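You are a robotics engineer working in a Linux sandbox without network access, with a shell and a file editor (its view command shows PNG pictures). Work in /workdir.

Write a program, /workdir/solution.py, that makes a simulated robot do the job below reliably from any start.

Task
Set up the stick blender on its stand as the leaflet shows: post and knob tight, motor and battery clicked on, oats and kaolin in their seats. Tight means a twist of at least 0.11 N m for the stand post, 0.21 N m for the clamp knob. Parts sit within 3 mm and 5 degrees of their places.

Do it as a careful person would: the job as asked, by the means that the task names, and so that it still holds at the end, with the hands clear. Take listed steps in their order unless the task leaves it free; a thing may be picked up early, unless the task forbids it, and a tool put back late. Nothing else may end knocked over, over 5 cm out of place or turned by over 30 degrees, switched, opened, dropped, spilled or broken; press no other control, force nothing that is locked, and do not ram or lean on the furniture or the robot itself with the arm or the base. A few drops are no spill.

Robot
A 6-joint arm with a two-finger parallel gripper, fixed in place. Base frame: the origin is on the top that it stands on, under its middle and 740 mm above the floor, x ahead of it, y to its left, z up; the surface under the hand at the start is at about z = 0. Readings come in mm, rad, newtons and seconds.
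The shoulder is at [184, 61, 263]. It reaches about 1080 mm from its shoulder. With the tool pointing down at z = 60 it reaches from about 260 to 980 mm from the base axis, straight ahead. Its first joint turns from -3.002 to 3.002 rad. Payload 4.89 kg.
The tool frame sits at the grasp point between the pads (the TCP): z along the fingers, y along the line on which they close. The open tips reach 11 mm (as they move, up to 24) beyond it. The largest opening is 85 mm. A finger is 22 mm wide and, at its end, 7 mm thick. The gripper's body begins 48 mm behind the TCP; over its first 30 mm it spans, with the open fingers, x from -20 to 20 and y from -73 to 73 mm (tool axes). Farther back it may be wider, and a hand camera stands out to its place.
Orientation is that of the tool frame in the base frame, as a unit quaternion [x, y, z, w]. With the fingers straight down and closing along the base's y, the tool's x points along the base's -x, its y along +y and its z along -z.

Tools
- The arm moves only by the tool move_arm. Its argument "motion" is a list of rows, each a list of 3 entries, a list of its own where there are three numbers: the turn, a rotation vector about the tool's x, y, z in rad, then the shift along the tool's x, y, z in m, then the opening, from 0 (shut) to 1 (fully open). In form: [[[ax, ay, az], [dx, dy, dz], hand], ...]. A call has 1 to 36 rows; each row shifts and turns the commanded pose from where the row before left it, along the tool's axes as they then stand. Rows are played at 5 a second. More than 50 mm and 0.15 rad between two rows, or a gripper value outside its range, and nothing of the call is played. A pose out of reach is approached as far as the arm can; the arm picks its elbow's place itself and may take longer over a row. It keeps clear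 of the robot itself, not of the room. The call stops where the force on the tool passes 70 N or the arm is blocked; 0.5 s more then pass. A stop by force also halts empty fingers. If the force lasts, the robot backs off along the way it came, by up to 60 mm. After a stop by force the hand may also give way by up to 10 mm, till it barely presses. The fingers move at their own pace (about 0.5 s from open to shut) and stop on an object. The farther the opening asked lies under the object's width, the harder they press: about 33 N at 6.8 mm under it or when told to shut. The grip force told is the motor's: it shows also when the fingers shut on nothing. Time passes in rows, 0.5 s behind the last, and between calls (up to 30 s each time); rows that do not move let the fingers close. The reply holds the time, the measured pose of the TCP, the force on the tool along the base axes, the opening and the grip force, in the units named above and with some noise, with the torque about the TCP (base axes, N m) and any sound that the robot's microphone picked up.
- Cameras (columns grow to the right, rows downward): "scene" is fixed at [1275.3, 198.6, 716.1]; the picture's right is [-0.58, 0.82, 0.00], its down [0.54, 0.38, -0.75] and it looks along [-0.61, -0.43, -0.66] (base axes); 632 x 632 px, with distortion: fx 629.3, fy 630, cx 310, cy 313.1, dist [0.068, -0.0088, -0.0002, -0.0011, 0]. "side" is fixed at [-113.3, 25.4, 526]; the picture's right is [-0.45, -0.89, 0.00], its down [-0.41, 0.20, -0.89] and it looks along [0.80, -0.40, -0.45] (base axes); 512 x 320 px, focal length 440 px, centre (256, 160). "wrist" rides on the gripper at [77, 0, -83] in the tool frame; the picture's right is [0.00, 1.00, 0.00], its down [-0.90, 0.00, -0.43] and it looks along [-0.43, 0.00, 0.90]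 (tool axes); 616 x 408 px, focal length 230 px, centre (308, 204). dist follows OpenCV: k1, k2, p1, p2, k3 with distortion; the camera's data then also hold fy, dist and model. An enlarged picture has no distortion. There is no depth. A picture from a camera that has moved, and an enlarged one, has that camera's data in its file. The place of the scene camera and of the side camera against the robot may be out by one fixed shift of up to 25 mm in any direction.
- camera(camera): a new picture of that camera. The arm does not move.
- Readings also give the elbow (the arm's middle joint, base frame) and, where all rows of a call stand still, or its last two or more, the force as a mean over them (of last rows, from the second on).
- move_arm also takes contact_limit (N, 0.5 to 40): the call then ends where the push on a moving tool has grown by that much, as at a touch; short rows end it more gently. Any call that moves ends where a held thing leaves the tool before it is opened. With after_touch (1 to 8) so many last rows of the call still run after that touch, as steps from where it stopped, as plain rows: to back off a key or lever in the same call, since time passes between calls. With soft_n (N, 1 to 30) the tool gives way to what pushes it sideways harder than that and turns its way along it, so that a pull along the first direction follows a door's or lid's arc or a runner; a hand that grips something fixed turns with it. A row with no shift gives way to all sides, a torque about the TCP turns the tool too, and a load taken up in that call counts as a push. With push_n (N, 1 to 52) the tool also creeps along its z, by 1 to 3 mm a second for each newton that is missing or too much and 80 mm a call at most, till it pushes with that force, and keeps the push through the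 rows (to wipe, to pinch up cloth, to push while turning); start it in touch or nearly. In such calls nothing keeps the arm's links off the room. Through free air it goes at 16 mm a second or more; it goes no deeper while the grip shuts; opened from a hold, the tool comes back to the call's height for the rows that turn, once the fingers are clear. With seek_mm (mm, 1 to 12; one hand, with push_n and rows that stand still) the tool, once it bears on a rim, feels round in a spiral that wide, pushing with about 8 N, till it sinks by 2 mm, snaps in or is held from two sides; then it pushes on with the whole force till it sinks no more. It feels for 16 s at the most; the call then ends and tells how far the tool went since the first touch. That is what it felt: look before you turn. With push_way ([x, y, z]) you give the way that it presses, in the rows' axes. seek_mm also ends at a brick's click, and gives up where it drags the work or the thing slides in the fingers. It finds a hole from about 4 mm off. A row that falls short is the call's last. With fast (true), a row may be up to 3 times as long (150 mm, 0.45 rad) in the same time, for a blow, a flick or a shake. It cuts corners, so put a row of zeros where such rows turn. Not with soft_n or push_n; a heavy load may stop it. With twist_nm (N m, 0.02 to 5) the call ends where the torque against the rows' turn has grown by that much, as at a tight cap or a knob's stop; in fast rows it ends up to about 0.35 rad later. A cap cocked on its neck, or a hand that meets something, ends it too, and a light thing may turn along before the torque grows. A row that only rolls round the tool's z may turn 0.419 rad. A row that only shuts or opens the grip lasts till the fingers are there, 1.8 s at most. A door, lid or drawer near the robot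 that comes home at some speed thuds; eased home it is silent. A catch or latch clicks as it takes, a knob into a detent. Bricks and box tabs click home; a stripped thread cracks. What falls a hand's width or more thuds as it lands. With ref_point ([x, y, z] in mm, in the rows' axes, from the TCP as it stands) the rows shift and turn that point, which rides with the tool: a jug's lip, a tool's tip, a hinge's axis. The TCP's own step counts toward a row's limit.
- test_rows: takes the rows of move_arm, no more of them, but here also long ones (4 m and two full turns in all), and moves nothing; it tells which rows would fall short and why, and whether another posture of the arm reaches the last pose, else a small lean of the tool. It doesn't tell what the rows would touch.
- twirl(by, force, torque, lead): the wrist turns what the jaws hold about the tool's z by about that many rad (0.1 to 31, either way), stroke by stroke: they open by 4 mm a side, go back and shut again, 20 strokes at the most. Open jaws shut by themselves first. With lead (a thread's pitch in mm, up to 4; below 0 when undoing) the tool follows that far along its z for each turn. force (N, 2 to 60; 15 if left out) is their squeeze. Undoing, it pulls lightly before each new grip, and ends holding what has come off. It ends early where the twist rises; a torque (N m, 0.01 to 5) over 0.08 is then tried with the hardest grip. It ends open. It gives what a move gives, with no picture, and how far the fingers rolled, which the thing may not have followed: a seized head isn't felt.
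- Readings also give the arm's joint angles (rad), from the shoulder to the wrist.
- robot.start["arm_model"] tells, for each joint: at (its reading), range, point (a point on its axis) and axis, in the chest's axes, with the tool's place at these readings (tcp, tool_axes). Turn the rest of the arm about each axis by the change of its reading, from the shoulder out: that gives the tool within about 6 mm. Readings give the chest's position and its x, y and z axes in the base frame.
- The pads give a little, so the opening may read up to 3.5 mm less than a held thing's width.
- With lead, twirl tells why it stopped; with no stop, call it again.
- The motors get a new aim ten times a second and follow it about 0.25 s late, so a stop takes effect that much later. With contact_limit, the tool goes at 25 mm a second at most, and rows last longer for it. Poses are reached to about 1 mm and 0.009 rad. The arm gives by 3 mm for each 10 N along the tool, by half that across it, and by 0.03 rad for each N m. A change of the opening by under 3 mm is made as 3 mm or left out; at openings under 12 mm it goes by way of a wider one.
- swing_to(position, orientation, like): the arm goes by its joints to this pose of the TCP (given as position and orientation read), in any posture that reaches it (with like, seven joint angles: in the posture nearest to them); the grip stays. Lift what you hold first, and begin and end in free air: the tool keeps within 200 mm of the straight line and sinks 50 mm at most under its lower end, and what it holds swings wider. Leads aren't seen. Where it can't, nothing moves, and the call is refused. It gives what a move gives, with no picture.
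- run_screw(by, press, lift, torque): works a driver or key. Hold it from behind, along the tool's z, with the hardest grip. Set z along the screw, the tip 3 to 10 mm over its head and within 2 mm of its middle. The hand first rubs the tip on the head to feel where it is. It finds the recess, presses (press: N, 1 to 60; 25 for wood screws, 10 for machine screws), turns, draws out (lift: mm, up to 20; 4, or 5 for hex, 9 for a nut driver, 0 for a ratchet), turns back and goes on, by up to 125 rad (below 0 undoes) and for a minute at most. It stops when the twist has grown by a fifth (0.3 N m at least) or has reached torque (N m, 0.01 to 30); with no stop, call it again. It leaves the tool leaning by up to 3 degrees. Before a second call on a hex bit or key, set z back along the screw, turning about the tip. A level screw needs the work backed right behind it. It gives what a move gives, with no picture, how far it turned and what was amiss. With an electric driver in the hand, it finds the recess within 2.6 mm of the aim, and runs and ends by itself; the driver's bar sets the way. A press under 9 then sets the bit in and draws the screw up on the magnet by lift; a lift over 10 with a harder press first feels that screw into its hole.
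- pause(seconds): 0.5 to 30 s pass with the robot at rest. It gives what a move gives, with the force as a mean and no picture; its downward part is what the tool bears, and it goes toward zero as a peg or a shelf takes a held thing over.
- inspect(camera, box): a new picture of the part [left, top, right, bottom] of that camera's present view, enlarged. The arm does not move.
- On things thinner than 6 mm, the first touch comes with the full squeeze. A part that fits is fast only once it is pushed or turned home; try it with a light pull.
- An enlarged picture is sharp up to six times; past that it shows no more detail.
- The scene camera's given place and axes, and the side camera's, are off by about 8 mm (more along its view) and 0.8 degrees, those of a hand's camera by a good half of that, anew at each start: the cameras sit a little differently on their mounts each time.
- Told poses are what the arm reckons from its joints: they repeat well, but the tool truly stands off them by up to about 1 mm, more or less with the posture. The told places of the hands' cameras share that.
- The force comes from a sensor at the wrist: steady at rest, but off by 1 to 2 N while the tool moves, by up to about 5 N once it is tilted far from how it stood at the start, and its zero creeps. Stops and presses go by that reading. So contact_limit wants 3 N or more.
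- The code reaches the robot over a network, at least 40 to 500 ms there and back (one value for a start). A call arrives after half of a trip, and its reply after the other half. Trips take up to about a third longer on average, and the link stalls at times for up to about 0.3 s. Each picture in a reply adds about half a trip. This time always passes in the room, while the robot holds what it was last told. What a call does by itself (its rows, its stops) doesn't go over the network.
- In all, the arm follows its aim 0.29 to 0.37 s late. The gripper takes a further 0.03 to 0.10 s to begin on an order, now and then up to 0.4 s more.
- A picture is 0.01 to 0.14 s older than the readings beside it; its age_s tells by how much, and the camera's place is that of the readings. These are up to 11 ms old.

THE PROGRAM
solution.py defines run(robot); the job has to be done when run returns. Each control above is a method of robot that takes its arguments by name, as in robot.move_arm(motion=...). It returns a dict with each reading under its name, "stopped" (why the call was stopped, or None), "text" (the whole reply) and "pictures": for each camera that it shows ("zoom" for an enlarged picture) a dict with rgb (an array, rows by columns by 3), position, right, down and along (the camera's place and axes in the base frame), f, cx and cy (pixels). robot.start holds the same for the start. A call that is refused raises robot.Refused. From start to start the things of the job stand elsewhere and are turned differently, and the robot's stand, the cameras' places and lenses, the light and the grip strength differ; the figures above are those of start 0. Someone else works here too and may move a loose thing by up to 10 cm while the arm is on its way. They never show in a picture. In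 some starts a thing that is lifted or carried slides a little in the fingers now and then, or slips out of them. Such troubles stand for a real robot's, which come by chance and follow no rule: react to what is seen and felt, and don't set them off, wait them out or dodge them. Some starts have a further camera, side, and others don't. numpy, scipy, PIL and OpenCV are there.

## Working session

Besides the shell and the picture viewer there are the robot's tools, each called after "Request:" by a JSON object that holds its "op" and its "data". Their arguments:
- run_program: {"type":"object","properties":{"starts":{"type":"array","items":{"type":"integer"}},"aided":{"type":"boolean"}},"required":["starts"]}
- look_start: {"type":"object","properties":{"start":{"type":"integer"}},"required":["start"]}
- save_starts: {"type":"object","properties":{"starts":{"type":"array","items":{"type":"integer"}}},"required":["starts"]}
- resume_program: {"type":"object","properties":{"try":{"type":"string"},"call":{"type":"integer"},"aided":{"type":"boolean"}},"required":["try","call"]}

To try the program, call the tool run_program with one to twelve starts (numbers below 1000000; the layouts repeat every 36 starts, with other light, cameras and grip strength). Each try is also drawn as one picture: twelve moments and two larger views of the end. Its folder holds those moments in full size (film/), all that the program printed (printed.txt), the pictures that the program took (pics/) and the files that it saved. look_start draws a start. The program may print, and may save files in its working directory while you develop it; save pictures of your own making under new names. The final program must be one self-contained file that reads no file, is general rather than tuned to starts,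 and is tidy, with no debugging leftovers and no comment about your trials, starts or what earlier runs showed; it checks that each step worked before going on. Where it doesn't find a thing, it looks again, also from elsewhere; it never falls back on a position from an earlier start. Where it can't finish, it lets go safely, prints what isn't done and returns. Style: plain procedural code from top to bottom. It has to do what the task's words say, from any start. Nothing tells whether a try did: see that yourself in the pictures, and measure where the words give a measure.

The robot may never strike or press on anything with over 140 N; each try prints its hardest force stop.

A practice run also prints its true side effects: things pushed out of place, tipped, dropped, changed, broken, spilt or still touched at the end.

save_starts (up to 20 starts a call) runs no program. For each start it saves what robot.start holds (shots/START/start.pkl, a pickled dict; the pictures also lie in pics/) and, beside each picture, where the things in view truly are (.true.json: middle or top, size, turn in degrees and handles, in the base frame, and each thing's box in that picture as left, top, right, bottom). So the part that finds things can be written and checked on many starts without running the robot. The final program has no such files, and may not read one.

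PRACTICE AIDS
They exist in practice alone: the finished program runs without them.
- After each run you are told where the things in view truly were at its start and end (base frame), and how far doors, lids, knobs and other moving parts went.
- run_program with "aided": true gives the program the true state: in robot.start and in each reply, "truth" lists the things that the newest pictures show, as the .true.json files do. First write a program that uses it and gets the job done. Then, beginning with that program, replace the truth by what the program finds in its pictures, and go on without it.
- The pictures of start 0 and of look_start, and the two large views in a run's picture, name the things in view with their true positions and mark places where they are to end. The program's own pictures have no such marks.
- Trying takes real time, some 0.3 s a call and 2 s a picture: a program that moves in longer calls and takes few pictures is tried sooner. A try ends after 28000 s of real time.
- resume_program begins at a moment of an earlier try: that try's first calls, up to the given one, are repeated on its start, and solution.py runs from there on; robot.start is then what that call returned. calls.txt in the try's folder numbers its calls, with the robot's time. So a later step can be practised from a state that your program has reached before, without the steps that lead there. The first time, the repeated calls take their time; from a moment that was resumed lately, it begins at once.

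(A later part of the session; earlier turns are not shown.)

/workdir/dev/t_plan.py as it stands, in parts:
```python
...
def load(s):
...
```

```bash
cd /workdir; cat src/e_see.py src/f_find.py
```

```text
# ---------------------------------------------------------------- pictures

def corrected(view):
    """The view with the hand camera's measured seat put in for the told one."""
    seat = state["seat"]
    at = view["told_at"] - state["told_shift"] + view["told_axes"] @ seat[:3]
    return dict(view, at=at, axes=view["told_axes"] @ pose(turn=seat[3:])[:3, :3])


def as_view(picture):
    axes = Rotation.from_matrix(np.stack([picture["right"], picture["down"], picture["along"]], 1)).as_matrix()
    lab = cv2.GaussianBlur(cv2.cvtColor(np.float32(picture["rgb"]) / 255, cv2.COLOR_RGB2Lab), (0, 0), 0.8)
    grain = np.median(np.linalg.norm(lab[:, 2:] - lab[:, :-2], axis=2)) / 2
    at = np.array(picture["position"], float)
    return {"rgb": np.asarray(picture["rgb"]), "lab": lab, "grain": 0.35 + 1.6 * grain, "f": picture["f"],
            "middle": np.array([picture["cx"], picture["cy"]]) - 0.5, "at": at, "axes": axes, "told_at": at, "told_axes": axes,
            "fingers": np.zeros((0, 4))}


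def look(points=None, margin=12.0):
    """A picture of the hand camera; with points, enlarged to the part that shows them."""
    robot, tool = state["robot"], state["tool"]
    picture = None
    if points is not None:
        whole = state["robot"].start["pictures"]["wrist"]
        size = np.array(np.shape(whole["rgb"])[1::-1], float)
        guess = {"at": carry(tool, [CAMERA_AT])[0], "axes": tool[:3, :3] @ CAMERA_AXES, "f": whole["f"], "middle": size / 2}
        uv = np.clip(pixels(guess, points), 0, size)
        half = (np.ptp(uv, axis=0) / 2 + margin * zoom_at(guess, points) + 4)
        half = size / 2 * np.clip((half / (size / 2)).max(), 1 / 6, 1)
        middle = np.clip((uv.min(0) + uv.max(0)) / 2, half, size - half)
        if half[0] < 0.45 * size[0]:
            picture = robot.inspect(camera="wrist", box=[int(k) for k in np.r_[middle - half, middle + half]])["pictures"]["zoom"]
    if picture is None:
        picture = robot.camera(camera="wrist")["pictures"]["wrist"]
    view = as_view(picture)
    turned = view["axes"] @ CAMERA_AXES.T
    view["shift"] = view["at"] - turned @ CAMERA_AT - tool[:3, 3]
    view["tool"] = pose(view["at"] - state["told_shift"] - turned @ CAMERA_AT, Rotation.from_matrix(turned).as_rotvec())
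    balls = tool_balls(state["reply"]["grip_width"])
    balls = balls[(balls[:, 2] > -80) & (balls[:, 0] < 30)]
    view["fingers"] = np.c_[carry(view["tool"], balls[:, :3]), balls[:, 3]]
    view["held"] = state["held"] and (state["held"][0], view["tool"] @ state["held"][1])
    return corrected(view)


def behind_fingers(view, points):
    ray = unit(points - view["at"])
    off = view["fingers"][:, :3] - view["at"]
    along = ray @ off.T
    miss = (off ** 2).sum(1) - along ** 2
    nearer = along < np.linalg.norm(points - view["at"], axis=-1, keepdims=True) + 2
    return ((miss < (view["fingers"][:, 3] + 1) ** 2) & nearer).any(-1)


def hidden(view, points, name):
    """Which points of the named part lie behind the fingers or behind another thing."""
    boxes, cylinders = room(without=(name, "jug", "base", "unknown"))
    cylinders = cylinders[len(state["clutter"]):]
    if view.get("held") and view["held"][0] not in (name, "jug"):
        cylinders += cylinders_of(*view["held"])
    reach = np.linalg.norm(view["at"] - points, axis=1, keepdims=True)
    rays = points[:, None] + unit(view["at"] - points)[:, None] * np.minimum(np.arange(3, 240, 8.0), reach - 5)[..., None]
    return (distance(rays, (boxes, cylinders)) < -0.5).any(1) | behind_fingers(view, points)


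def corners_of(name, T):
    """Points that span the part."""
    if name == "base":
        return carry(T, grid((-PLATE_HALF[0], PLATE_HALF[0]), (-PLATE_HALF[1], PLATE_HALF[1]), (PLATE_TOP,)))
    return carry(T, np.vstack([circle((x, y), radius, z)[0][::4] for x, y, radius, *ends in HULLS[name] for z in ends]))


def facing(bearing, tilt=0.0, roll=0.0):
    """The tool's turn with the camera on the near side, leaning by tilt toward the bearing and rolled."""
    return spin(bearing) @ pose(turn=(0, np.pi - tilt, 0)) @ spin(roll)


def bearing_of(point):
    return np.arctan2(point[1] - SHOULDER[1], point[0] - SHOULDER[0])


def calibrate(views):
    """Measures the hand camera's seat, and the base, from pictures of the base taken from several sides."""
    state["told_shift"] = np.mean([view["shift"] for view in views], 0)
    base = state["poses"]["base"]
    search = grid(np.arange(-15, 16, 3.0), np.arange(-15, 16, 3.0), [0], [0], [0], np.arange(-0.06, 0.061, 0.03))
    matches = []
    for view in map(corrected, views):
        T, _ = fit("base", base, [view], base, (10, 10, 0, 0, 0, 0.1), search, blur=4.0)
        T, share = fit("base", T, [view], T, (5, 5, 6, 0.01, 0.01, 0.02), blur=3.0)
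        points, tangents = visible_lines("base", T, view)
        if share > 0.5:
            matches.append((view, points) + nearest_edges(view, carry(T, points), tangents @ T[:3, :3].T, 0.8))
    if len(matches) < 5:
        return False

    def misfit(values, bound):
        state["seat"] = values[3:9]
        T = base @ pose((*values[:2], 0), (0, 0, values[2]))
        errors = [values[3:9] / (3, 3, 3, 0.006, 0.006, 0.006), values[9:] / 0.3]
        for (view, points, uv, across, clear), stray in zip(matches, values[9:].reshape(-1, 3)):
            gaps = ((pixels(corrected(view), carry(T, points) + stray) - uv) * across).sum(1) * clear
            errors.append(bound * np.arctan(gaps / bound) * 30 / np.sqrt(len(points)))
        return np.concatenate(errors)

    values = np.zeros(9 + 3 * len(matches))
    for bound in (20.0, 0.6):
        values = least_squares(misfit, values, x_scale="jac", args=(bound,), max_nfev=12).x
    state["seat"] = values[3:9]
    state["poses"]["base"] = base @ pose((*values[:2], 0), (0, 0, values[2]))
    return np.abs(values[9:]).max() < 1.5


def measure_base():
    """Looks at the base from many sides."""
    middle = state["poses"]["base"][:3, 3]
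    views = []
    for roll, pitch, sway, ahead, aside, away in (
            (2.7, 0, 0, 20, -100, 260), (2.7, -0.5, 0, 0, 0, 260), (1.4, 0, 0, 20, 0, 230), (1.4, 0.5, 0, 0, 0, 260),
            (0, 0, 0, 40, -130, 270), (0, 0, 0.5, 0, 0, 240), (0, 0.5, 0, 0, 0, 240), (0, 0, -0.5, 0, 0, 240),
            (0, 0, 0, 40, 130, 270), (-1.5, 0.4, 0, 0, 0, 260), (-1.5, 0, 0, -20, 0, 340)):
        for more in (0, 40, 90):
            goal = pose(middle) @ facing(bearing_of(middle), 0, roll) @ pose(turn=(sway, pitch, 0))
            goal = aloft(goal @ pose((ahead, aside, -away - more)), 0, 2000)
            if clearance(goal[None], tool_balls(FULL_OPENING), room())[0] > 22 and travel(goal, rest=3, insist=False):
                views.append(look(corners_of("base", state["poses"]["base"])))
                break
    return calibrate(views)


# ---------------------------------------------------------------- finding things by their colours

def blanked(tones, view, balls):
    """The tones with no number where the picture shows these balls."""
    covered = np.zeros(tones.shape[:2], np.uint8)
    rim = unit(grid(*[(-1, 0, 1)] * 3))
    for ball in balls[(balls[:, :3] - view["at"]) @ view["axes"][:, 2] > balls[:, 3]]:
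        outline = np.clip(pixels(view, ball[:3] + ball[3] * rim), -9000, 9000)
        cv2.fillConvexPoly(covered, cv2.convexHull(np.int32(outline)), 1)
    return np.where(covered[..., None] > 0, np.float32(np.nan), tones)


def tones_of(view):
    """Brightness, redness and yellowness against the wood's, and the local contrast; not a number on the fingers."""
    logs = np.log(cv2.GaussianBlur(np.float32(view["rgb"]), (0, 0), 0.7) + 6)
    tones = np.stack([logs.mean(2), logs[..., 0] - logs[..., 1], logs[..., 1] - logs[..., 2]], -1)
    if "wood" not in state:
        warm = (np.abs(tones[..., 1] - 0.15) < 0.15) & (np.abs(tones[..., 2] - 0.35) < 0.18) & (tones[..., 0] > 3.7)
        state["wood"] = np.median(tones[warm], 0)
    tones -= state["wood"]
    wooden = (np.abs(tones[..., 1:]) < (0.05, 0.07)).all(-1)
    if wooden.mean() > 0.03:
        tones -= np.median(tones[wooden], 0)
    around = cv2.medianBlur(np.uint8(np.clip(128 + 80 * tones[..., 0], 0, 255)), 2 * int(view["f"] / 20) + 1)
    tones = np.dstack([tones, tones[..., 0] - (around - 128.0) / 80]).astype(np.float32)
    return blanked(tones, view, view["fingers"] + (0, 0, 0, 4))


def likeness(tones, colour):
    """How much the tones are of this colour, from 0 to 1."""
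    if colour == "odd":
        return 1 - likeness(tones, "wood") * np.exp(-(tones[..., 3] / 0.14) ** 2)
    if colour == "print":
        return np.minimum(np.abs(tones[..., 3]) / 0.2, 1)
    middle, spread = np.float32(COLOURS[colour])
    return np.exp(-0.5 * (((tones[..., :3] - middle) / spread) ** 4).sum(-1))


def behind_leaflets(view, points):
    covered = np.zeros(points.shape[:-1], bool)
    for T in state["leaflets"]:
        board = inverse(T @ LEAFLET_BOARD)
        eye, local = carry(board, [view["at"]])[0], points @ board[:3, :3].T + board[:3, 3]
        share = local[..., 2] / (local[..., 2] - eye[2] + 1e-9)
        crossing = local[..., :2] + share[..., None] * (eye[:2] - local[..., :2])
        covered |= (share > 0) & (share < 1) & (np.abs(crossing) < LEAFLET_HALF + 4).all(-1)
    return covered


def chart_of(views, low, high, step):
    """A map of the table between two corners, whose layers are filled in when they are asked for."""
    for view in views:
        if "tones" not in view:
            view["tones"] = tones_of(view)
    cells = np.stack(np.meshgrid(np.arange(low[0], high[0], step), np.arange(low[1], high[1], step)), -1)
    return {"views": views, "cells": cells, "step": step, "tones": {}, "layers": {}}


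def layer(chart, height, colour):
    """For each cell, the share of the pictures that show this colour at this height over it; and their number."""
    height = 8 * round(height / 8)
    if height not in chart["tones"]:
        points = np.dstack([chart["cells"], np.full(chart["cells"].shape[:2], height)])
        chart["tones"][height] = np.array([sample(view["tones"], pixels(view, points), np.nan) for view in chart["views"]])
        for view, tones in zip(chart["views"], chart["tones"][height]):
            tones[behind_leaflets(view, points)] = np.nan
    if (height, colour) not in chart["layers"]:
        shares = likeness(chart["tones"][height], colour)
        count = np.isfinite(shares).sum(0)
        chart["layers"][height, colour] = np.float32(np.nansum(shares, 0) / (count + 0.3)), count
    return chart["layers"][height, colour]


def spots_round(middle, radius, height, colour, weight, count=8):
    angles = np.arange(count) * 2 * np.pi / count
    return [(middle[0] + radius * np.cos(a), middle[1] + radius * np.sin(a), height, colour, weight / count) for a in angles]


def colour_spots(name, rest):
    """Where a thing at the pose rest shows which colour: x, y, z, colour and weight, which is below 0 for 'not'."""
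    spots = []
    if name == "leaflet":
        for x in np.linspace(-195, 195, 9):
            spots += [(x, -16, 0, "wood", 0.05), (x, 4, 8, "wood", -0.05)]
            for z in (32, 96, 160, 224):
                spots += [(x, z / 1.96, z, colour, weight) for colour, weight in (("white", 0.02), ("print", 0.03), ("wood", -0.02))]
        return spots + [(x, y, z, "wood", 0.05) for x in (-228, 228) for y, z in ((4, 0), (16, 32))]
    if upright(rest):
        for middle, radius, height, colour, weight in TOP_COLOURS[name]:
            spots += spots_round(middle, radius, height, colour, weight, 8 if radius else 1)
        return spots
    outline = np.array(OUTLINES[name], float)
    for height, colour in SIDE_COLOURS[name]:
        x, _, z = carry(rest, [(0, 0, height)])[0]
        radius, share = np.interp(height, outline[:, 1], outline[:, 0]), 1 / len(SIDE_COLOURS[name])
        spots += [(x, side * radius / 2, z + radius / 2, colour, share / 3) for side in (-1, 0, 1)]
        spots += [(x, side * (radius + 11), z, colour, -share / 2.2) for side in (-1, 1)]
    for height, (_, colour) in ((-12, SIDE_COLOURS[name][0]), (HEIGHTS[name] + 12, SIDE_COLOURS[name][-1])):
        spots.append((*carry(rest, [(0, 0, height)])[0], colour, -0.1))
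    return spots


def candidates(chart, name, rest, allowed, count):
    """The poses of a thing resting on the table that its colours speak for most, each with its score."""
    spots = colour_spots(name, rest)
    turns = name in ("base", "holder", "leaflet") or not upright(rest)
    angles = np.radians(np.arange(0, 360, 5 if name == "leaflet" else 7.5)) if turns else np.zeros(1)
    rows, columns = allowed.shape
    pad = int(300 / chart["step"])
    layers = {}
    for _, _, z, colour, weight in spots:
        if (z, colour, weight > 0) not in layers:
            share, seen = layer(chart, z, colour)
            layers[z, colour, weight > 0] = np.pad(share + np.float32(0.6 * (weight < 0) * (seen == 0)), pad)
    best, best_angle = np.full(allowed.shape, -1.0), np.zeros(allowed.shape)
    for angle in angles:
        score = np.zeros(allowed.shape, np.float32)
        for x, y, z, colour, weight in spots:
            at = (x + 1j * y) * np.exp(1j * angle) / chart["step"]
            column, row = pad + round(at.real), pad + round(at.imag)
            score += np.float32(weight) * layers[z, colour, weight > 0][row:row + rows, column:column + columns]
        best_angle[score > best] = angle
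        best = np.maximum(best, score)
    best[~allowed] = -1
    found = []
    for _ in range(count):
        cell = np.unravel_index(best.argmax(), best.shape)
        if best[cell] > 0.12:
            found.append((best[cell], pose((*chart["cells"][cell], 0), (0, 0, best_angle[cell])) @ rest))
        best[np.linalg.norm(chart["cells"] - chart["cells"][cell], axis=2) < (300 if name == "leaflet" else 30)] = -1
    return found


def find_table(views):
    """Notes the table's top as a pose and half its size."""
    chart = chart_of(views, (-1300, -1300), (1300, 1300), 5.0)
    share, count = layer(chart, 0, "wood")
    wood = cv2.morphologyEx(np.uint8(share > 0.45), cv2.MORPH_OPEN, np.ones((3, 3)))
    labels, sizes = cv2.connectedComponentsWithStats(cv2.dilate(wood, np.ones((7, 7))))[1:3]
    wood[labels != 1 + sizes[1:, cv2.CC_STAT_AREA].argmax()] = 0
    rim = chart["cells"][(wood > 0) & (cv2.dilate(np.uint8((wood == 0) & (count > 0)), np.ones((3, 3))) > 0)]
    angles = np.radians(np.arange(0, 180, 0.25))
    lines = [np.convolve(np.bincount(np.int32((rim @ (np.cos(a), np.sin(a)) + 2000) / 2)), np.ones(4)).max() for a in angles]
    frame = spin(angles[np.argmax(lines)])
    local = chart["cells"][wood > 0] @ frame[:2, :2]
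    low, high = np.percentile(local, (0.15, 99.85), axis=0)
    state["table"] = frame @ pose((*(low + high) / 2, 0)), (high - low) / 2 + 2


def inside_table(points):
    """How far these points lie within the table's edges."""
    T, half = state["table"]
    return (half - np.abs((points[..., :2] - T[:2, 3]) @ T[:2, :2])).min(-1)


def table_chart(views, step):
    T, half = state["table"]
    corners = carry(T, grid((-half[0], half[0]), (-half[1], half[1]), [0]))[:, :2]
    return chart_of(views, np.maximum(corners.min(0) - 60, (-600, -1300)), np.minimum(corners.max(0) + 60, 1300), step)


def map_room(views):
    """Notes the table, the leaflets on it and the wall behind them."""
    state["leaflets"], state["fixtures"] = [], []
    find_table(views)
    chart = table_chart(views, 8.0)
    search = grid(np.arange(-32, 33, 8), np.arange(-16, 17, 8), [0], [0], [0], (-0.05, 0, 0.05))
    found = [T for score, T in candidates(chart, "leaflet", np.eye(4), inside_table(chart["cells"]) > 20, 3) if score > 0.8]
    state["leaflets"] = [fit("leaflet", T, views, T, (20, 20, 0, 0, 0, 0.1), search, blur=8.0)[0] for T in found]
    for T in state["leaflets"]:
        state["fixtures"] += [box(T @ LEAFLET_BOARD @ pose((0, 0, -22)), (*(2 * LEAFLET_HALF + 8), 50)),
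                              box(T @ pose((0, 140, 85)), (2 * LEAFLET_HALF[0] + 8, 106, 170))]
    table, half = state["table"]
    back = state["leaflets"][0][:3, 1] if state["leaflets"] else table[:3, 3]
    side = np.sign(table[:3, 0] @ back)
    state["fixtures"].append(box(table @ pose((side * (half[0] + 96), 0, 500)), (200, 6000, 3000)))


def find_clutter(views):
    """Notes what else stands on the table near the parts."""
    balls = np.vstack([part_balls(name, T) for name, T in state["poses"].items() if name != "base"]) + (0, 0, 0, 8)
    chart = table_chart([dict(view, tones=blanked(view["tones"], view, balls)) for view in views], 5.0)
    state["clutter"] = []
    cells = np.dstack([chart["cells"], np.full(chart["cells"].shape[:2], 12.0)])
    solid = (inside_table(cells) > 25) & (distance(cells, room()) > 20)
    solid &= np.min([np.linalg.norm(cells - T[:3, 3], axis=2) for T in state["poses"].values()], 0) < 260
    tops = np.zeros(solid.shape)
    for height in (8, 24, 48, 80, 120, 160):
        share, seen = layer(chart, height, "odd")
        solid &= (share > 0.62) & (seen >= 2)
        tops[cv2.morphologyEx(np.uint8(solid), cv2.MORPH_OPEN, np.ones((2, 2))) > 0] = 1.3 * height + 16
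    while tops.any():
        cell = np.unravel_index(tops.argmax(), tops.shape)
        group = (tops > 0) & (np.linalg.norm(cells - cells[cell], axis=2) < 36)
        middle, radius = cv2.minEnclosingCircle(np.float32(cells[group][:, :2]))
        state["clutter"].append((np.r_[middle, tops[cell] / 2], UP, radius + 6, tops[cell] / 2))
        tops[group] = 0


# ---------------------------------------------------------------- looking for the parts

def overlook(height=480.0):
    """Wide pictures of the table from high up, round the spot that the scene camera is aimed at."""
    scene = state["robot"].start["pictures"]["scene"]
    at, along = np.array(scene["position"]), np.array(scene["along"])
    middle = bearing_of(at - along * at[2] / along[2])
    views = []
    for side, tilt, away in ((0.5, 0.65, 470), (0.25, 0.2, 490), (0, 0.75, 500), (-0.25, 0.2, 490), (-0.5, 0.65, 470)):
        bearing = max(middle + side, -1.5)
        spot = SHOULDER * (1, 1, 0) + (away * np.cos(bearing), away * np.sin(bearing), height)
        goals = pose(spot) @ facing((bearing + middle + side) / 2, tilt, np.array([np.pi, 3.0, 2.8, 2.6, -3.0, -2.8, -2.6]))
        usable = joints_for(goals)[1]
        if usable.any():
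            travel(goals[usable.argmax()], rest=3)
            views.append(look())
    return views


def go_to_see(name, T, away, others=()):
    """Takes the camera to about this far from a thing, with a free view and from another side than the other views."""
    points = corners_of(name, T)
    middle = (points.min(0) + points.max(0)) / 2
    swing, tilt, roll, more = grid(np.radians(np.arange(-135, 181, 45)), (0.0, 0.35, 0.7), np.radians(np.arange(-135, 181, 45)),
                                   (0, 90, 200)).T
    keep = (tilt > 0) | (swing == 0)
    turns = spin(bearing_of(middle) + swing[keep]) @ pose(turn=(np.pi - tilt[keep, None]) * (0, 1, 0)) @ spin(roll[keep])
    goals = pose(middle) @ turns @ pose((20, 0, 83) - (away + more[keep, None]) * UP)
    goals = np.concatenate([[state["tool"]], goals])
    gaps = clearance(goals, tool_balls(FULL_OPENING), room())
    gaps[0] = 50
    goals = goals[gaps > 20]
    eyes = carry(goals, [CAMERA_AT])[:, 0]
    rays = points[::7, None] + np.linspace(0.03, 0.9, 16)[:, None] * (eyes[:, None, None] - points[::7, None])
    covered = (distance(rays, near(room(without=(name, "base", "unknown")), points, 300)) < 0).any(2).mean(1)
    local = carry(inverse(goals), points)
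    ahead = local[..., 2] - CAMERA_AT[2]
    aside = (np.abs(local[..., 1]) > np.where(local[..., 0] > 77 - 0.62 * ahead, 0.9, 0.36) * ahead) | (
        local[..., 0] > 77 + 0.22 * ahead) | (local[..., 0] < 77 - 1.1 * ahead)
    cost = 8 * covered + 8 * aside.mean(1) + np.abs(np.linalg.norm(eyes - middle, axis=1) - away) / 130
    cost += 0.4 * np.abs(joints_for(goals)[0] - joints_for(state["tool"])[0]).max(1) + 0.6 * (np.arange(len(goals)) > 0)
    cost += 4 * np.maximum(0.65 - unit(eyes - middle)[:, 2], 0)
    for view in others:
        cost += 8 * np.maximum(0.55 - np.linalg.norm(unit(eyes - middle) - unit(view["at"] - middle), axis=1), 0)
    for best in np.argsort(cost)[:5]:
        if best == 0 or travel(goals[best], rest=3, insist=False):
            return


def colour_score(name, T, view):
    """How well one picture bears out the colours of a part at the pose T."""
    foot = pose(T[:3, 3] * (1, 1, 0))
    if upright(T):
        spots, frame = colour_spots(name, T), T
    else:
        spots = colour_spots(name, lying(name))
        frame = foot @ spin(np.arctan2(T[1, 2], T[0, 2])) @ pose(-lying(name)[:3, 3] * (1, 1, 0))
    tones = sample(tones_of(view), pixels(view, carry(frame, [spot[:3] for spot in spots])), np.nan)
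    return sum(weight * np.nan_to_num(likeness(tone, colour), nan=0.4) for tone, (*_, colour, weight) in zip(tones, spots))


def on_table(name, T, views, leeway):
    """Fits a part that rests on the table, within leeway mm of the pose T."""
    middle = carry(T, [(0, 0, MIDDLES.get(name, 0))])[0]
    turns = name in ("jug", "holder", "base") or not upright(T)
    steps = np.linspace(-leeway, leeway, 9)
    search = grid(steps, steps, [0], [0], [0], np.linspace(-1, 1, 5) * leeway / 80 if turns else [0])
    return fit(name, T, views, pose(middle), (leeway, leeway, 0, 0, 0, turns * leeway / 60), search, blur=max(leeway / 4, 1.5))


def confirm(name, T):
    """Looks closely at a place where the part seems to be; gives how sure that is, and its pose."""
    go_to_see(name, T, 340)
    views = [look(corners_of(name, T), 75 if name == "jug" else 35)]
    if name == "jug":
        steps = np.arange(-20, 21, 5)
        turns = [fit(name, T @ spin(turn), views, T, (20, 20, 0, 0, 0, 0.5),
                     grid(steps, steps, [0], [0], [0], np.radians(np.arange(-30, 30, 7.5))), blur=4.0)
                 for turn in np.radians(np.arange(0, 360, 60))]
        T = max(turns, key=lambda result: result[1])[0]
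    guesses = [T]
    if not upright(T) and name in ("post", "shaft"):
        middle = pose(carry(T, [(0, 0, HEIGHTS[name] / 2)])[0])
        guesses = [middle @ spin(turn) @ inverse(middle) @ T @ pose((0, 0, shift)) for turn in (0, np.pi) for shift in (-30, -15, 0, 15, 30)]
    T, share = max((on_table(name, guess, views, 12) for guess in guesses), key=lambda result: result[1])
    colours = colour_score(name, T, views[0])
    return min(share / (0.3 if name == "jug" else 0.42), colours / 0.3), T


def pick_out(name, chart, fallen):
    """Finds the part on the chart and notes its pose; True if it is there."""
    cells = np.dstack([chart["cells"], np.full(chart["cells"].shape[:2], 14.0)])
    allowed = (inside_table(cells) > 0) & (np.linalg.norm(cells - SHOULDER * (1, 1, 0), axis=2) < 1200)
    allowed &= np.abs(np.arctan2(cells[..., 1], cells[..., 0] - SHOULDER[0])) < 2.1
    allowed[allowed] = distance(cells[allowed], (room(without=(name, "unknown"))[0], [
        piece for other, T in state["poses"].items() if other not in (name, "base") for piece in cylinders_of(other, T)])) > 8
    rests = [np.eye(4)] + [lying(name) for _ in range(name in SIDE_COLOURS and (fallen or name in ("post", "motor")))]
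    found = sorted((guess for rest in rests for guess in candidates(chart, name, rest, allowed, 3)), key=lambda guess: -guess[0])
    best = 1.0, None
    for score, T in found[:5]:
        if score > max(0.2, 0.45 * found[0][0]) and best[0] < 1.3:
            best = max(best, confirm(name, T), key=lambda result: result[0])
    if best[1] is not None:
        state["poses"][name] = best[1]
    return best[1] is not None


def search_for(name):
    """Looks for a part that is not where it was: first round that place, then all over the table."""
    last = state["poses"].pop(name, None)
    state["unknown"] = True
    set_opening(FULL_OPENING)
    try:
        if last is not None:
            last, views = pose(last[:3, 3] * (1, 1, 0)), []
            for _ in range(3):
                go_to_see(name, last, 430, views)
                views.append(look())
            if pick_out(name, chart_of(views, last[:2, 3] - 330, last[:2, 3] + 330, 3.0), True):
                return
        for height in (480, 400):
            if pick_out(name, table_chart(overlook(height), 4.0), True):
                return
    finally:
        state["unknown"] = False
    raise Trouble(f"the {name} is not to be found")


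def survey():
    """Maps the table, measures the base and the hand camera, and finds all parts."""
    move(aloft(state["tool"], 430, 560))
    for height in (480, 420, 540):
        views = overlook(height)
        map_room(views)
        chart = table_chart(views, 4.0)
        for _, T in candidates(chart, "base", np.eye(4), inside_table(chart["cells"]) > 40, 1):
            state["poses"]["base"] = on_table("base", T, views, 16)[0]
        if "base" in state["poses"] and measure_base():
            break
    else:
        raise Trouble("the base is not to be found")
    views = [corrected(view) for view in views]
    map_room(views)
    chart = table_chart(views, 4.0)
    missing = [name for name in ("lid", "jug", "knob", "oats", "kaolin", "motor", "holder", "battery", "shaft", "post")
               if not pick_out(name, chart, False)]
    for name in missing:
        search_for(name)
    find_clutter(views)
    state["unknown"] = False
```

```bash
cd /workdir; cat src/g_plan.py src/h_hand.py dev/z_dev.py dev/e6.py dev/e9.py dev/env.py dev/sv.py
```

```text
# ---------------------------------------------------------------- choosing a grip

def grips_for(name, for_seat):
    """Tool poses in the part's frame that hold it, and how unwelcome each is."""
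    down = pose(turn=(0, np.pi, 0))
    if name == "jug":
        angle, tilt, flip = grid(np.radians([-95, -80, -65, -50, -35, 35, 50, 65, 80, 95]),
                                 np.radians(np.arange(-50, 51, 10)), (0, np.pi)).T
        wall = spin(angle - np.pi / 2) @ pose((0, JUG_RIM, JUG_HEIGHT), (-(JUG_RIM - JUG_FOOT) / JUG_HEIGHT, 0, 0))
        grips = wall @ pose((0, 0, -6)) @ pose(turn=tilt[:, None] * (0, 1, 0)) @ down @ spin(flip)
        return grips, 12 * np.abs(tilt) + 2 * np.abs(np.abs(angle) - 1.2)
    if name == "holder":
        tilt, back, flip = grid(np.radians(np.arange(-40, 41, 10)), (18.5, 21, 23.5), (0, np.pi)).T
        grips = pose((0, 46, HOLDER_HEIGHT / 2), (0, 0, np.pi / 2)) @ pose(turn=tilt[:, None] * (0, 1, 0)) @ down @ spin(flip)
        return grips @ pose(-back[:, None] * UP), 12 * np.abs(tilt) + 0.8 * back
    height, back = GRIP_HEIGHTS[name]
    angles = np.radians(np.arange(0, 360, 15))
    if for_seat:
        if name == "motor":
            angles = np.radians([-30, -15, 0, 15, 30, 150, 165, 180, 195, 210])
        tilts = [0] if name in TWISTS else np.radians(np.arange(-40, 41, 10))
        angle, tilt, back = grid(angles, tilts, (back, back + 3, back + 6)).T
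        cost = 12 * np.abs(tilt) + 0.8 * back
    else:
        height = MIDDLES[name]
        angle, tilt, back = grid(angles, np.radians(np.arange(-135, 136, 15)), np.arange(0, 19, 3)).T
        cost = 2 * np.abs(tilt) + 0.5 * back
    grips = spin(angle) @ pose((0, 0, height)) @ pose(turn=tilt[:, None] * (0, 1, 0)) @ down @ pose(-back[:, None] * UP)
    palm = hand_balls(WIDTHS[name])
    free = (distance(carry(grips, palm[:, :3]), ([], cylinders_of(name, np.eye(4)))) - palm[:, 3]).min(1) > 1
    return grips[free], cost[free]


def open_for(name):
    return min(WIDTHS[name] + 26, FULL_OPENING)


def cost_at(tools, name, rise, things):
    """How unwelcome it is to take or leave the part at these tool poses; infinite where it can't be done."""
    balls = tool_balls(open_for(name), WIDTHS[name])
    cost = np.zeros(len(tools))
    for back, height, least in ((0, 0, 1.0), (BACK_OFF, 0, 4.0), (0, rise, 4.0), (BACK_OFF / 3, 0, 2.0),
                                (2 * BACK_OFF / 3, 0, 3.0), (0, rise / 2, 2.0)):
        left = np.isfinite(cost)
        there = raised(tools[left] @ pose((0, 0, -back)), height)
        gaps = clearance(there, balls, things, wide_floor=True)
        q = joints_for(there)[0]
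        strain = 12 * np.maximum(0.45 - q[:, 2], 0) + 4 * np.maximum(np.abs(q[:, 5]) - 2.4, 0) + 0.05 * np.abs(q[:, 5])
        cost[left] += np.where(gaps > least, 0.25 * np.maximum(14 - gaps, 0) + strain, np.inf)
    return cost


def plan_carry(name, places, dislike, rise, for_seat):
    """The best grip that takes the part and leaves it at one of the places, and that place; or None."""
    T, things = state["poses"][name], room(without=(name,))
    grips, cost = grips_for(name, for_seat)
    tools = T @ grips
    cost = cost + 10 * np.abs(tools[:, 2, 1]) * (name != "jug") + 4 * np.arccos(np.clip(-tools[:, 2, 2], -1, 1)) ** 2
    cost = cost + cost_at(tools, name, LIFT, things)
    order = np.argsort(cost)[:np.isfinite(cost).sum()]
    best, plan = np.inf, None
    for first in range(0, len(order), 16):
        batch = order[first:first + 16]
        if cost[batch[0]] >= best - 2:
            break
        tools = (places[:, None] @ grips[batch]).reshape(-1, 4, 4)
        total = cost_at(tools, name, rise, things) + 4 * np.arccos(np.clip(-tools[:, 2, 2], -1, 1)) ** 2
        total = total.reshape(len(places), -1) + dislike[:, None] + cost[batch]
        place, grip = np.unravel_index(total.argmin(), total.shape)
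        if total[place, grip] < best:
            best, plan = total[place, grip], (grips[batch[grip]], places[place])
    return plan


def free_spots(name):
    """Points of the bare table, in easy reach, with the most room round them."""
    spots = np.c_[grid(np.arange(-900, 901, 20), np.arange(-900, 901, 20)), np.zeros(91 * 91)]
    away = np.linalg.norm(spots[:, :2] - SHOULDER[:2], axis=1)
    inside = inside_table(spots)
    keep = (away > 420) & (away < 800) & (inside > 80) & (np.linalg.norm(spots - state["poses"]["base"][:3, 3], axis=1) < 550)
    spots, away, inside = spots[keep], away[keep], inside[keep]
    things = room(without=(name,))
    gaps = np.minimum(distance(spots + 15 * UP, things), distance(spots + 120 * UP, things) - 30)
    girth = max(np.hypot(x, y) + radius for x, y, radius, *_ in HULLS[name])
    score = np.minimum(gaps - girth, 90) - 0.15 * np.abs(away - 620) + 0.3 * np.minimum(inside, 190) - 1000 * (gaps < girth + 15)
    chosen = []
    while len(chosen) < 5 and score.max() > -500:
        chosen.append(spots[score.argmax()])
        score[np.linalg.norm(spots - chosen[-1], axis=1) < 70] = -1000
    return np.array(chosen).reshape(-1, 3)


def plan_halt(name):
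    """A grip and a place on the table from which the part is easier to take."""
    spots = free_spots(name)
    spot, angle = grid(range(len(spots)), np.radians(np.arange(0, 360, 30))).reshape(-1, 2).T
    places = pose(spots[spot.astype(int)]) @ spin(angle)
    plan = plan_carry(name, places, 0.7 * spot, LIFT, False)
    if plan is None and name in MIDDLES and name != "lid":
        T = state["poses"][name]
        roll = 0 if upright(T) else np.arctan2(T[2, 1], -T[2, 0])
        plan = plan_carry(name, places @ lying(name) @ spin(-roll), 0.7 * spot, LIFT, False)
    return plan


# ---------------------------------------------------------------- taking and leaving a part

def in_hand(leeway=6.0):
    """Measures how the part sits in the fingers; True if the picture shows it there."""
    name, held = state["held"]
    view = look(corners_of(name, state["tool"] @ held), 10 + leeway)
    steps = np.linspace(-1, 1, 7)
    search = grid(leeway * steps, [0], leeway * steps, [0], leeway / 60 * steps, [0])
    loose = 0.03 if name in ("jug", "holder") else 0
    T, share = fit(name, view["tool"] @ held, [view], view["tool"],
                   (leeway / 2, 0.5, leeway / 2, 0.003 + loose, leeway / 120, loose), search, blur=max(leeway / 3, 1.5))
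    if share > 0.25:
        state["held"] = name, inverse(view["tool"]) @ T
    return share > 0.25


def approach(name, plan_for):
    """Takes the open hand to where it has the part in view, right before a grip that plan_for gives."""
    for _ in range(4):
        plan = plan_for()
        if plan is None:
            return None
        before = state["poses"][name]
        set_opening(open_for(name))
        travel(before @ plan[0] @ pose((0, 0, -BACK_OFF)), rest=3)
        T, share = on_table(name, before, [look(corners_of(name, before), 25)], 12)
        if share < 0.3:
            search_for(name)
            continue
        state["poses"][name] = T
        if np.isfinite(cost_at((T @ plan[0])[None], name, LIFT, room(without=(name,)))[0]):
            return plan
    raise Trouble(f"the {name} was not found where the hand came for it")


def grasp(name, grip):
    """Goes in along the fingers and shuts them on the part."""
    tool = state["poses"][name] @ grip
    move(tool @ pose((0, 0, -BACK_OFF)))
    if not move(tool, 5.0, rest=2, contact_limit=5):
        move(tool @ pose((0, 0, -BACK_OFF)))
        raise Trouble(f"the hand met something on its way to the {name}")
    width = set_opening(max(WIDTHS[name] - 14, 0), rest=2)
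    if not WIDTHS[name] - 5 < width < WIDTHS[name] + 6:
        let_go(name)
        raise Trouble(f"the fingers missed the {name}")
    state["held"] = name, inverse(tool) @ state["poses"].pop(name)


def let_go(name):
    """Opens the fingers and draws them back."""
    if state["held"]:
        state["poses"][name] = state["tool"] @ state["held"][1]
        state["held"] = None
    set_opening(open_for(name), rest=1)
    move(state["aim"] @ pose((0, 0, -BACK_OFF)), 15.0, rest=2)


def lift(name):
    if not (move(raised(state["aim"], LIFT), 10.0, rest=2) and in_hand()):
        raise Trouble(f"the {name} slipped from the fingers")


def lower(place, rise, above=6.0):
    """Brings the held part over its place and down till it touches; gives how high over the place it stopped."""
    name = state["held"][0]
    travel(raised(place, rise) @ inverse(state["held"][1]))
    if not in_hand():
        raise Trouble(f"the {name} slipped from the fingers")
    tool = place @ inverse(state["held"][1])
    move(raised(tool, rise), rest=2)
    if move(raised(tool, above), 3.0, contact_limit=4):
        move(raised(tool, -4), 1.0, contact_limit=4)
    return (state["tool"] @ state["held"][1])[2, 3] - place[2, 3]


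def take(name, places, dislike, rise):
    """Takes the part with a grip that suits one of the places, setting it down in between if need be."""
    for _ in range(4):
        plan = approach(name, lambda: plan_carry(name, places, dislike, rise, True))
        halt = plan is None
        if halt:
            plan = approach(name, lambda: plan_halt(name))
        if plan is None:
            break
        grasp(name, plan[0])
        lift(name)
        if not halt:
            return plan[1]
        lower(plan[1], LIFT)
        let_go(name)
    raise Trouble(f"there is no way to take the {name}")


# ---------------------------------------------------------------- DEV ONLY
import time, pickle, traceback
np.set_printoptions(precision=2, suppress=True, linewidth=170)
SH={'stand post':'post','blender motor':'motor','stand blender shaft':'shaft','splash lid':'lid','holder arm':'holder','oats dose jar':'oats','kaolin dose jar':'kaolin','clamp knob':'knob','battery pack':'battery','blending jug':'jug','blender stand base':'base'}
LOG=[]
def log(*a):
    s=' '.join(('%.2f'%x if isinstance(x,float) else str(x)) for x in a)
    with open('log.txt','a') as f: f.write('%6.1f %s\n'%(state['reply']['time_s'] if 'reply' in state else 0,s))
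def tpose(t):
    n=SH[t['name']]; T=pose((*t['centre'][:2],0),(0,0,np.radians(t['yaw'])))
    if n=='post' and t['tilt']>45: return T@spin(-np.pi/2*(t['centre'][2]>15))@lying('post')@pose((0,0,-4))
    if n=='motor' and t['tilt']>45: return T@pose((0,0,23),(0,np.pi/2,0))@pose((0,0,-58))@spin(np.pi)
    if n=='holder': return T@pose((0,-37.25,0))
    if n=='jug': return T@pose((4.5,0,0))
    return T
def rep(tag):
    r=state['reply']
    extra=[l for l in r['text'].split('\n') if not l.startswith(('time_s','position','orientation','force:','torque','grip_w','gripper_f','joint a','elbow','chest','joints allow'))]
    mf=[l[12:] for l in extra if l.startswith('mean force')]; extra=[l[:110] for l in extra if not l.startswith(('mean force','stopped'))]
    log(tag,np.array(r['position']),'F',mf[0] if mf else r['force'],'T',r['torque'],'w',r['grip_width'],(r['stopped'] or '')[:75],' | '.join(extra))
def draw(name,v,T,U,who):
    im=v['rgb'][:,:,::-1].copy()
    for P,c in((T,(0,0,255)),(U,(0,255,0))):
        for u in pixels(v,carry(P,visible_lines(name,P,v)[0])): cv2.circle(im,(int(u[0]*8),int(u[1]*8)),6,c,-1,cv2.LINE_AA,3)
    state['nfit']=state.get('nfit',0)+1
    cv2.imwrite('f%03d_%s_%s.jpg'%(state['nfit'],name,who),im)
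def dev_wrap():
    g=globals()
    import sys
    ti=g['take_in']
    def take_in_(reply):
        r=ti(reply); fr=sys._getframe(1); names=[]
        while fr and len(names)<4:
            if fr.f_code.co_name not in('follow','run','take_in_'): names.append(fr.f_code.co_name)
            fr=fr.f_back
        rep('<'.join(names[:2])); return r
    g['take_in']=take_in_
    ft=g['fit']
    def fit_(name,T,views,*a,**k):
        t=time.process_time(); U,share=ft(name,T,views,*a,**k)
        who=sys._getframe(1).f_code.co_name; state['fits']=state.get('fits',[])[-40:]+[(U,share)]
        if who!='calibrate' and not state.get('quiet'):
            log('  fit',who,name,'share',float(share),'at',U[:3,3],'moved',U[:3,3]-T[:3,3],'turn',np.degrees(turn_of(U@inverse(T))))
            if name!='leaflet': draw(name,views[0],T,U,who)
        return U,share
    g['fit']=fit_
    cf=g['confirm']
    def confirm_(name,T):
        state['quiet']=True; sure,U=cf(name,T); state['quiet']=False
        log('  confirm',name,'up' if upright(T) else 'lying','sure',float(sure),'at',carry(U,[(0,0,MIDDLES.get(name,0))])[0],'yaw %.0f'%np.degrees(heading(U)),'from',carry(T,[(0,0,MIDDLES.get(name,0))])[0],'share/col',state.get('lastshare'),state.get('lastcol'))
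        draw(name,state['lastview'],T,U,'confirm'); return sure,U
    g['confirm']=confirm_
    cs=g['colour_score']
    def colour_score_(name,T,view):
        c=cs(name,T,view); state['lastcol']='%.2f'%c; state['lastview']=view; state['lastshare']='%.2f'%max([sh for U,sh in state['fits'][-40:] if U is T]+[0]); return c
    g['colour_score']=colour_score_
    pc=g['plan_carry']
    def plan_carry_(name,*a,**k):
        t=time.process_time(); p=pc(name,*a,**k)
        if p is None: log('  plan',name,None,time.process_time()-t)
        else:
            A=state['poses'][name]@p[0]; B=p[1]@p[0]
            log('  plan',name,'pick',A[:3,3],A[:3,2],'place',B[:3,3],B[:3,2],time.process_time()-t)
        return p
    g['plan_carry']=plan_carry_
def dev_begin(robot):
    dev_wrap()
    state.update(robot=robot,poses={},fixtures=[],leaflets=[],clutter=[],held=None,unknown=True,seat=np.zeros(6),told_shift=np.zeros(3),opening=85.)
    take_in(robot.start); state['aim']=state['tool']
def dev_save(name='state.pkl'):
    pickle.dump({k:v for k,v in state.items() if k not in('robot','reply','lastview','fits')},open(name,'wb'))
def search_for(name): raise Trouble('lost '+name)
def put(name,xy,z,rise,above,deep=4):
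    B=state['poses']['base']; n=1 if name in('jug','holder') else 24
    places=B@pose((*xy,z))@spin(np.radians(np.arange(n)*15))
    place=take(name,places,np.zeros(n),rise)
    log('HIGH',name,lower(place,rise,above)); look()
    return place
def push(n):
    follow(np.array([state['aim']]),8,push_n=n); log('PUSHED',n,(state['tool']@state['held'][1])[:3,3])
def screw(name,tq):
    for k in range(6):
        r=take_in(state['robot'].twirl(by=6,force=15,torque=tq,lead=1.5)); state['aim']=state['tool']
        if r['stopped']: break
def run(robot):
    dev_begin(robot)
    try:
        measure_base()
        P=put('post',STUD,16,35,18); screw('post',.16); let_go('post'); state['poses']['post']=P; look()
        P=put('jug',JUG_SEAT,16,25,12); let_go('jug'); look()
        P=put('shaft',JUG_SEAT,18,135,8); let_go('shaft'); look()
        P=put('lid',JUG_SEAT,129.5,85,6); let_go('lid'); look()
        P=put('holder',JUG_SEAT,164.7,48,6); let_go('holder'); look()
        P=put('knob',STUD,178.7,28,16); screw('knob',.3); let_go('knob'); state['poses']['knob']=P; look()
        P=put('motor',JUG_SEAT,184,30,16); push(10); push(20); push(30); let_go('motor'); look()
        P=put('battery',JUG_SEAT,288,27,14); push(10); push(20); push(30); let_go('battery'); look()
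        P=put('oats',OATS_SEAT,16,22,10); let_go('oats'); look()
        P=put('kaolin',KAOLIN_SEAT,16,22,10); let_go('kaolin'); look()
    except Trouble as e: print('trouble',e)
    dev_save()
def run(robot):
    dev_begin(robot)
    try: survey()
    except Trouble as e: print('trouble',e)
    log('clutter',[(c[0].round(),round(c[2])) for c in state['clutter']]); log('cpu',time.process_time())
    dev_save()
import glob
for _f in sorted(glob.glob('/workdir/src/*.py')): exec(compile(open(_f).read(),_f,'exec'))
exec(open('/workdir/dev/z_dev.py').read())
def log(*a): print(*[('%.2f'%x if isinstance(x,float) else x) for x in a])
exec(open('/workdir/dev/env.py').read())
SV=[7,20,38,46,53,54,57,84,95]
def load_sv(s):
    views,truth=pickle.load(open(f'/workdir/runs/014_start{s}/survey.pkl','rb'))
    for v in views:
        v['lab']=cv2.GaussianBlur(cv2.cvtColor(np.float32(v['rgb']) / 255, cv2.COLOR_RGB2Lab), (0, 0), 0.8)
    state.update(poses={},unknown=False,leaflets=[],fixtures=[],clutter=[],held=None,seat=np.zeros(6),told_shift=np.zeros(3),reply={'time_s':0})
    return views,{SH[n]:tpose(t) for n,t in truth.items() if n in SH},truth
```

```bash
cd /workdir; for s in 15 20 84; do echo == $s; ls runs/015_start$s | tr '\n' ' '; echo; cut -c1-220 runs/015_start$s/log.txt | grep -E "confirm|clutter|stopped|Trouble|FINAL|pose" | head -40; done; cat runs/015_start15/log.txt | cut -c1-300 | tail -12
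```

```text
== 15
calls.txt film film.png log.txt pics printed.txt solution.py state.pkl 
  14.5 clutter []
== 20
calls.txt f001_base_on_table.jpg f002_lid_confirm.jpg f003_jug_confirm.jpg f004_knob_confirm.jpg f005_oats_confirm.jpg f006_kaolin_confirm.jpg f007_motor_confirm.jpg f008_holder_confirm.jpg f009_battery_confirm.jpg f010_shaft_confirm.jpg f011_post_confirm.jpg film film.png log.txt pics printed.txt solution.py state.pkl 
  83.0   confirm lid up sure 1.94 at [ 483.24 -421.96   24.  ] yaw 0 from [ 482. -425.   24.] share/col 0.81 0.97
  88.7   confirm jug up sure 1.52 at [1018.8  -419.13    0.  ] yaw -115 from [1018. -417.    0.] share/col 0.46 1.01
  96.4   confirm knob up sure 1.50 at [ 523.71 -138.16   12.  ] yaw 0 from [ 522. -137.   12.] share/col 0.63 0.99
 100.9   confirm oats up sure 1.49 at [ 364.62 -428.33   30.  ] yaw 0 from [ 366. -429.   30.] share/col 0.63 0.82
 104.8   confirm kaolin up sure 1.73 at [ 447.51 -144.17   30.  ] yaw 0 from [ 450. -145.   30.] share/col 0.73 0.82
 110.2   confirm motor lying sure 1.79 at [ 754.54 -450.27   23.  ] yaw 152 from [ 754. -457.   23.] share/col 0.75 0.82
 114.8   confirm holder up sure 1.57 at [ 508.27 -289.05    0.  ] yaw 80 from [ 510. -289.    0.] share/col 0.66 0.98
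 114.8   confirm battery up sure 1.64 at [ 357.02 -237.88   24.  ] yaw 0 from [ 358. -241.   24.] share/col 0.69 0.85
 120.9   confirm shaft up sure 1.75 at [ 951.72 -222.69  150.  ] yaw 0 from [ 946. -225.  150.] share/col 0.74 0.61
 126.1   confirm post up sure 1.70 at [ 596.69 -416.5    84.  ] yaw 0 from [ 594. -417.   84.] share/col 0.71 0.66
 126.1 clutter []
== 84
calls.txt f001_base_on_table.jpg f002_lid_confirm.jpg f003_jug_confirm.jpg f004_knob_confirm.jpg f005_oats_confirm.jpg f006_kaolin_confirm.jpg f007_motor_confirm.jpg f008_holder_confirm.jpg f009_battery_confirm.jpg f010_shaft_confirm.jpg f011_post_confirm.jpg f012_post_confirm.jpg f013_post_confirm.jpg f014_post_confirm.jpg f015_post_confirm.jpg film film.png log.txt pics printed.txt solution.py state.pkl 
  79.8   confirm lid up sure 1.98 at [ 553.24 -362.41   24.  ] yaw 0 from [ 556.05 -357.     24.  ] share/col 0.83 0.82
  84.8   confirm jug up sure 1.84 at [1023.61 -428.92    0.  ] yaw 102 from [1028.05 -429.      0.  ] share/col 0.55 0.84
  92.6   confirm knob up sure 1.54 at [ 511.79 -223.54   12.  ] yaw 0 from [ 512.05 -225.     12.  ] share/col 0.64 0.97
  97.2   confirm oats up sure 1.50 at [ 434.   -525.48   30.  ] yaw 0 from [ 436.05 -521.     30.  ] share/col 0.63 0.83
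 101.0   confirm kaolin up sure 1.67 at [ 428.29 -293.03   30.  ] yaw 0 from [ 432.05 -293.     30.  ] share/col 0.70 0.75
 108.0   confirm motor lying sure 1.85 at [1009.56  -78.66   23.  ] yaw 133 from [1020.05  -81.     23.  ] share/col 0.78 0.79
 112.4   confirm holder up sure 1.89 at [ 471.97 -128.82    0.  ] yaw 101 from [ 472.05 -129.      0.  ] share/col 0.79 0.98
 116.0   confirm battery up sure 1.65 at [ 712.54 -125.57   24.  ] yaw 0 from [ 708.05 -129.     24.  ] share/col 0.69 0.98
 119.8   confirm shaft up sure 1.99 at [ 903.79 -135.88  150.  ] yaw 0 from [ 900.05 -137.    150.  ] share/col 0.84 0.74
 125.8   confirm post lying sure 1.23 at [ 418.8  -357.25   13.27] yaw -7 from [ 408.05 -357.     13.27] share/col 0.52 0.54
 125.8   confirm post lying sure 0.79 at [ 383.59 -158.47   12.22] yaw -159 from [ 368.05 -161.     13.27] share/col 0.33 0.29
 125.8   confirm post lying sure 0.59 at [ 461.13 -278.04   12.74] yaw 46 from [ 464.05 -261.     13.27] share/col 0.25 0.26
 139.6   confirm post up sure 0.82 at [ 328.63 -433.     84.  ] yaw 0 from [ 320.05 -421.     84.  ] share/col 0.34 0.30
 143.1   confirm post up sure 0.67 at [ 301.51 -250.09   84.  ] yaw 0 from [ 304.05 -241.     84.  ] share/col 0.28 0.41
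 143.1 clutter []
   0.0 dev_begin<<module> [  -2.  -502.6  249. ] F [0.0, 0.0, 0.0] T [0.0, 0.0, 0.0] w 85.30  
   1.7 move<survey [  -1.8 -502.2  430.5] F [0.1, 0.3, -0.1] T [-0.04, 0.01, 0.01] w 85.30  
   9.7 travel<overlook [ 319.4 -391.7  479.6] F [0.04, -0.15, -0.65] T [-0.01, -0.11, 0.0] w 85.30  
  12.4 travel<overlook [ 221.4 -462.6  480.1] F [-0.09, 0.26, 0.02] T [0.0, 0.02, -0.01] w 85.30  
  14.5 travel<overlook [ 113.3 -499.2  478.7] F [0.9, 0.0, -1.0] T [-0.03, 0.07, -0.1] w 85.30  out of reach, approached as far as the arm can: row 5 (row 5: the arm would meet the robot's body; short by 11
  14.5 clutter []
  14.5 cpu 2.14
```

```bash
cd /workdir; cat runs/015_start15/calls.txt | cut -c1-200 | tail -4; ls shots/15 shots/15/pics; python3 - <<'E'
import json,pickle,numpy as np,glob
for s in range(24):
    T={}
    for f in glob.glob(f'/workdir/shots/{s}/pics/*.true.json'):
        d=json.load(open(f)); d=d if isinstance(d,list) else d.get('things',d)
        for t in d: T[t['name']]=t
    st=pickle.load(open(f'/workdir/shots/{s}/start.pkl','rb'))
    b=[(np.degrees(np.arctan2(t['centre'][1],t['centre'][0]-60)),np.hypot(t['centre'][1],t['centre'][0]-60),n) for n,t in T.items() if any(k in n for k in('post','motor','shaft','lid','holder','jar','knob','battery','jug'))]
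    b.sort()
    print(s,'q1 %.2f'%st['joint angles'][0] if 'joint angles' in st else [k for k in st][:20],[(round(x),round(r),n.split()[0]) for x,r,n in b[:2]],round(b[-1][0]),'rmin',round(min(r for x,r,n in b)))
E
```

```text
3 9.8 s camera
4 12.4 s move_arm
5 12.5 s camera
6 14.5 s move_arm
shots/15:
pics
start.pkl

shots/15/pics:
000_scene.json
000_scene.png
000_scene.true.json
000_side.json
000_side.png
000_side.true.json
000_wrist.json
000_wrist.png
000_wrist.true.json
0 q1 -1.11 [(-60, 627, 'oats'), (-51, 406, 'kaolin')] -7 rmin 406
1 q1 -0.51 [(-44, 426, 'kaolin'), (-41, 646, 'splash')] -9 rmin 345
2 q1 -1.00 [(-74, 378, 'oats'), (-52, 519, 'splash')] -6 rmin 345
3 q1 -1.47 [(-58, 557, 'oats'), (-45, 367, 'kaolin')] -4 rmin 367
4 q1 -0.55 [(-62, 524, 'stand'), (-53, 362, 'oats')] 1 rmin 325
5 q1 -0.69 [(-45, 518, 'oats'), (-38, 594, 'splash')] -3 rmin 365
6 q1 -0.48 [(-45, 581, 'oats'), (-34, 670, 'splash')] -2 rmin 405
7 q1 -0.17 [(-51, 632, 'oats'), (-47, 868, 'clamp')] -9 rmin 459
8 q1 0.18 [(-51, 608, 'oats'), (-36, 614, 'splash')] -5 rmin 435
9 q1 -0.93 [(-60, 535, 'oats'), (-60, 362, 'stand')] -5 rmin 317
10 q1 -1.40 [(-60, 634, 'oats'), (-56, 438, 'kaolin')] -13 rmin 314
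11 q1 0.11 [(-48, 554, 'splash'), (-41, 369, 'holder')] -10 rmin 358
12 q1 0.04 [(-55, 645, 'oats'), (-44, 515, 'stand')] -5 rmin 399
13 q1 -1.17 [(-55, 518, 'oats'), (-49, 469, 'clamp')] -2 rmin 339
14 q1 -1.06 [(-53, 630, 'stand'), (-43, 492, 'oats')] -3 rmin 320
15 q1 -1.96 [(-106, 666, 'oats'), (-92, 543, 'splash')] -54 rmin 311
16 q1 -0.33 [(-47, 548, 'splash'), (-34, 429, 'kaolin')] 1 rmin 429
17 q1 0.04 [(-55, 289, 'kaolin'), (-52, 507, 'splash')] -9 rmin 192
18 q1 -1.33 [(-61, 603, 'kaolin'), (-50, 523, 'splash')] -9 rmin 342
19 q1 -1.28 [(-53, 329, 'oats'), (-49, 507, 'splash')] -5 rmin 329
20 q1 0.12 [(-55, 525, 'oats'), (-45, 597, 'splash')] -14 rmin 381
21 q1 -1.11 [(-69, 567, 'oats'), (-62, 407, 'battery')] -16 rmin 322
22 q1 0.06 [(-51, 373, 'battery'), (-47, 507, 'oats')] -3 rmin 373
23 q1 0.05 [(-57, 435, 'kaolin'), (-41, 611, 'splash')] -6 rmin 367
```

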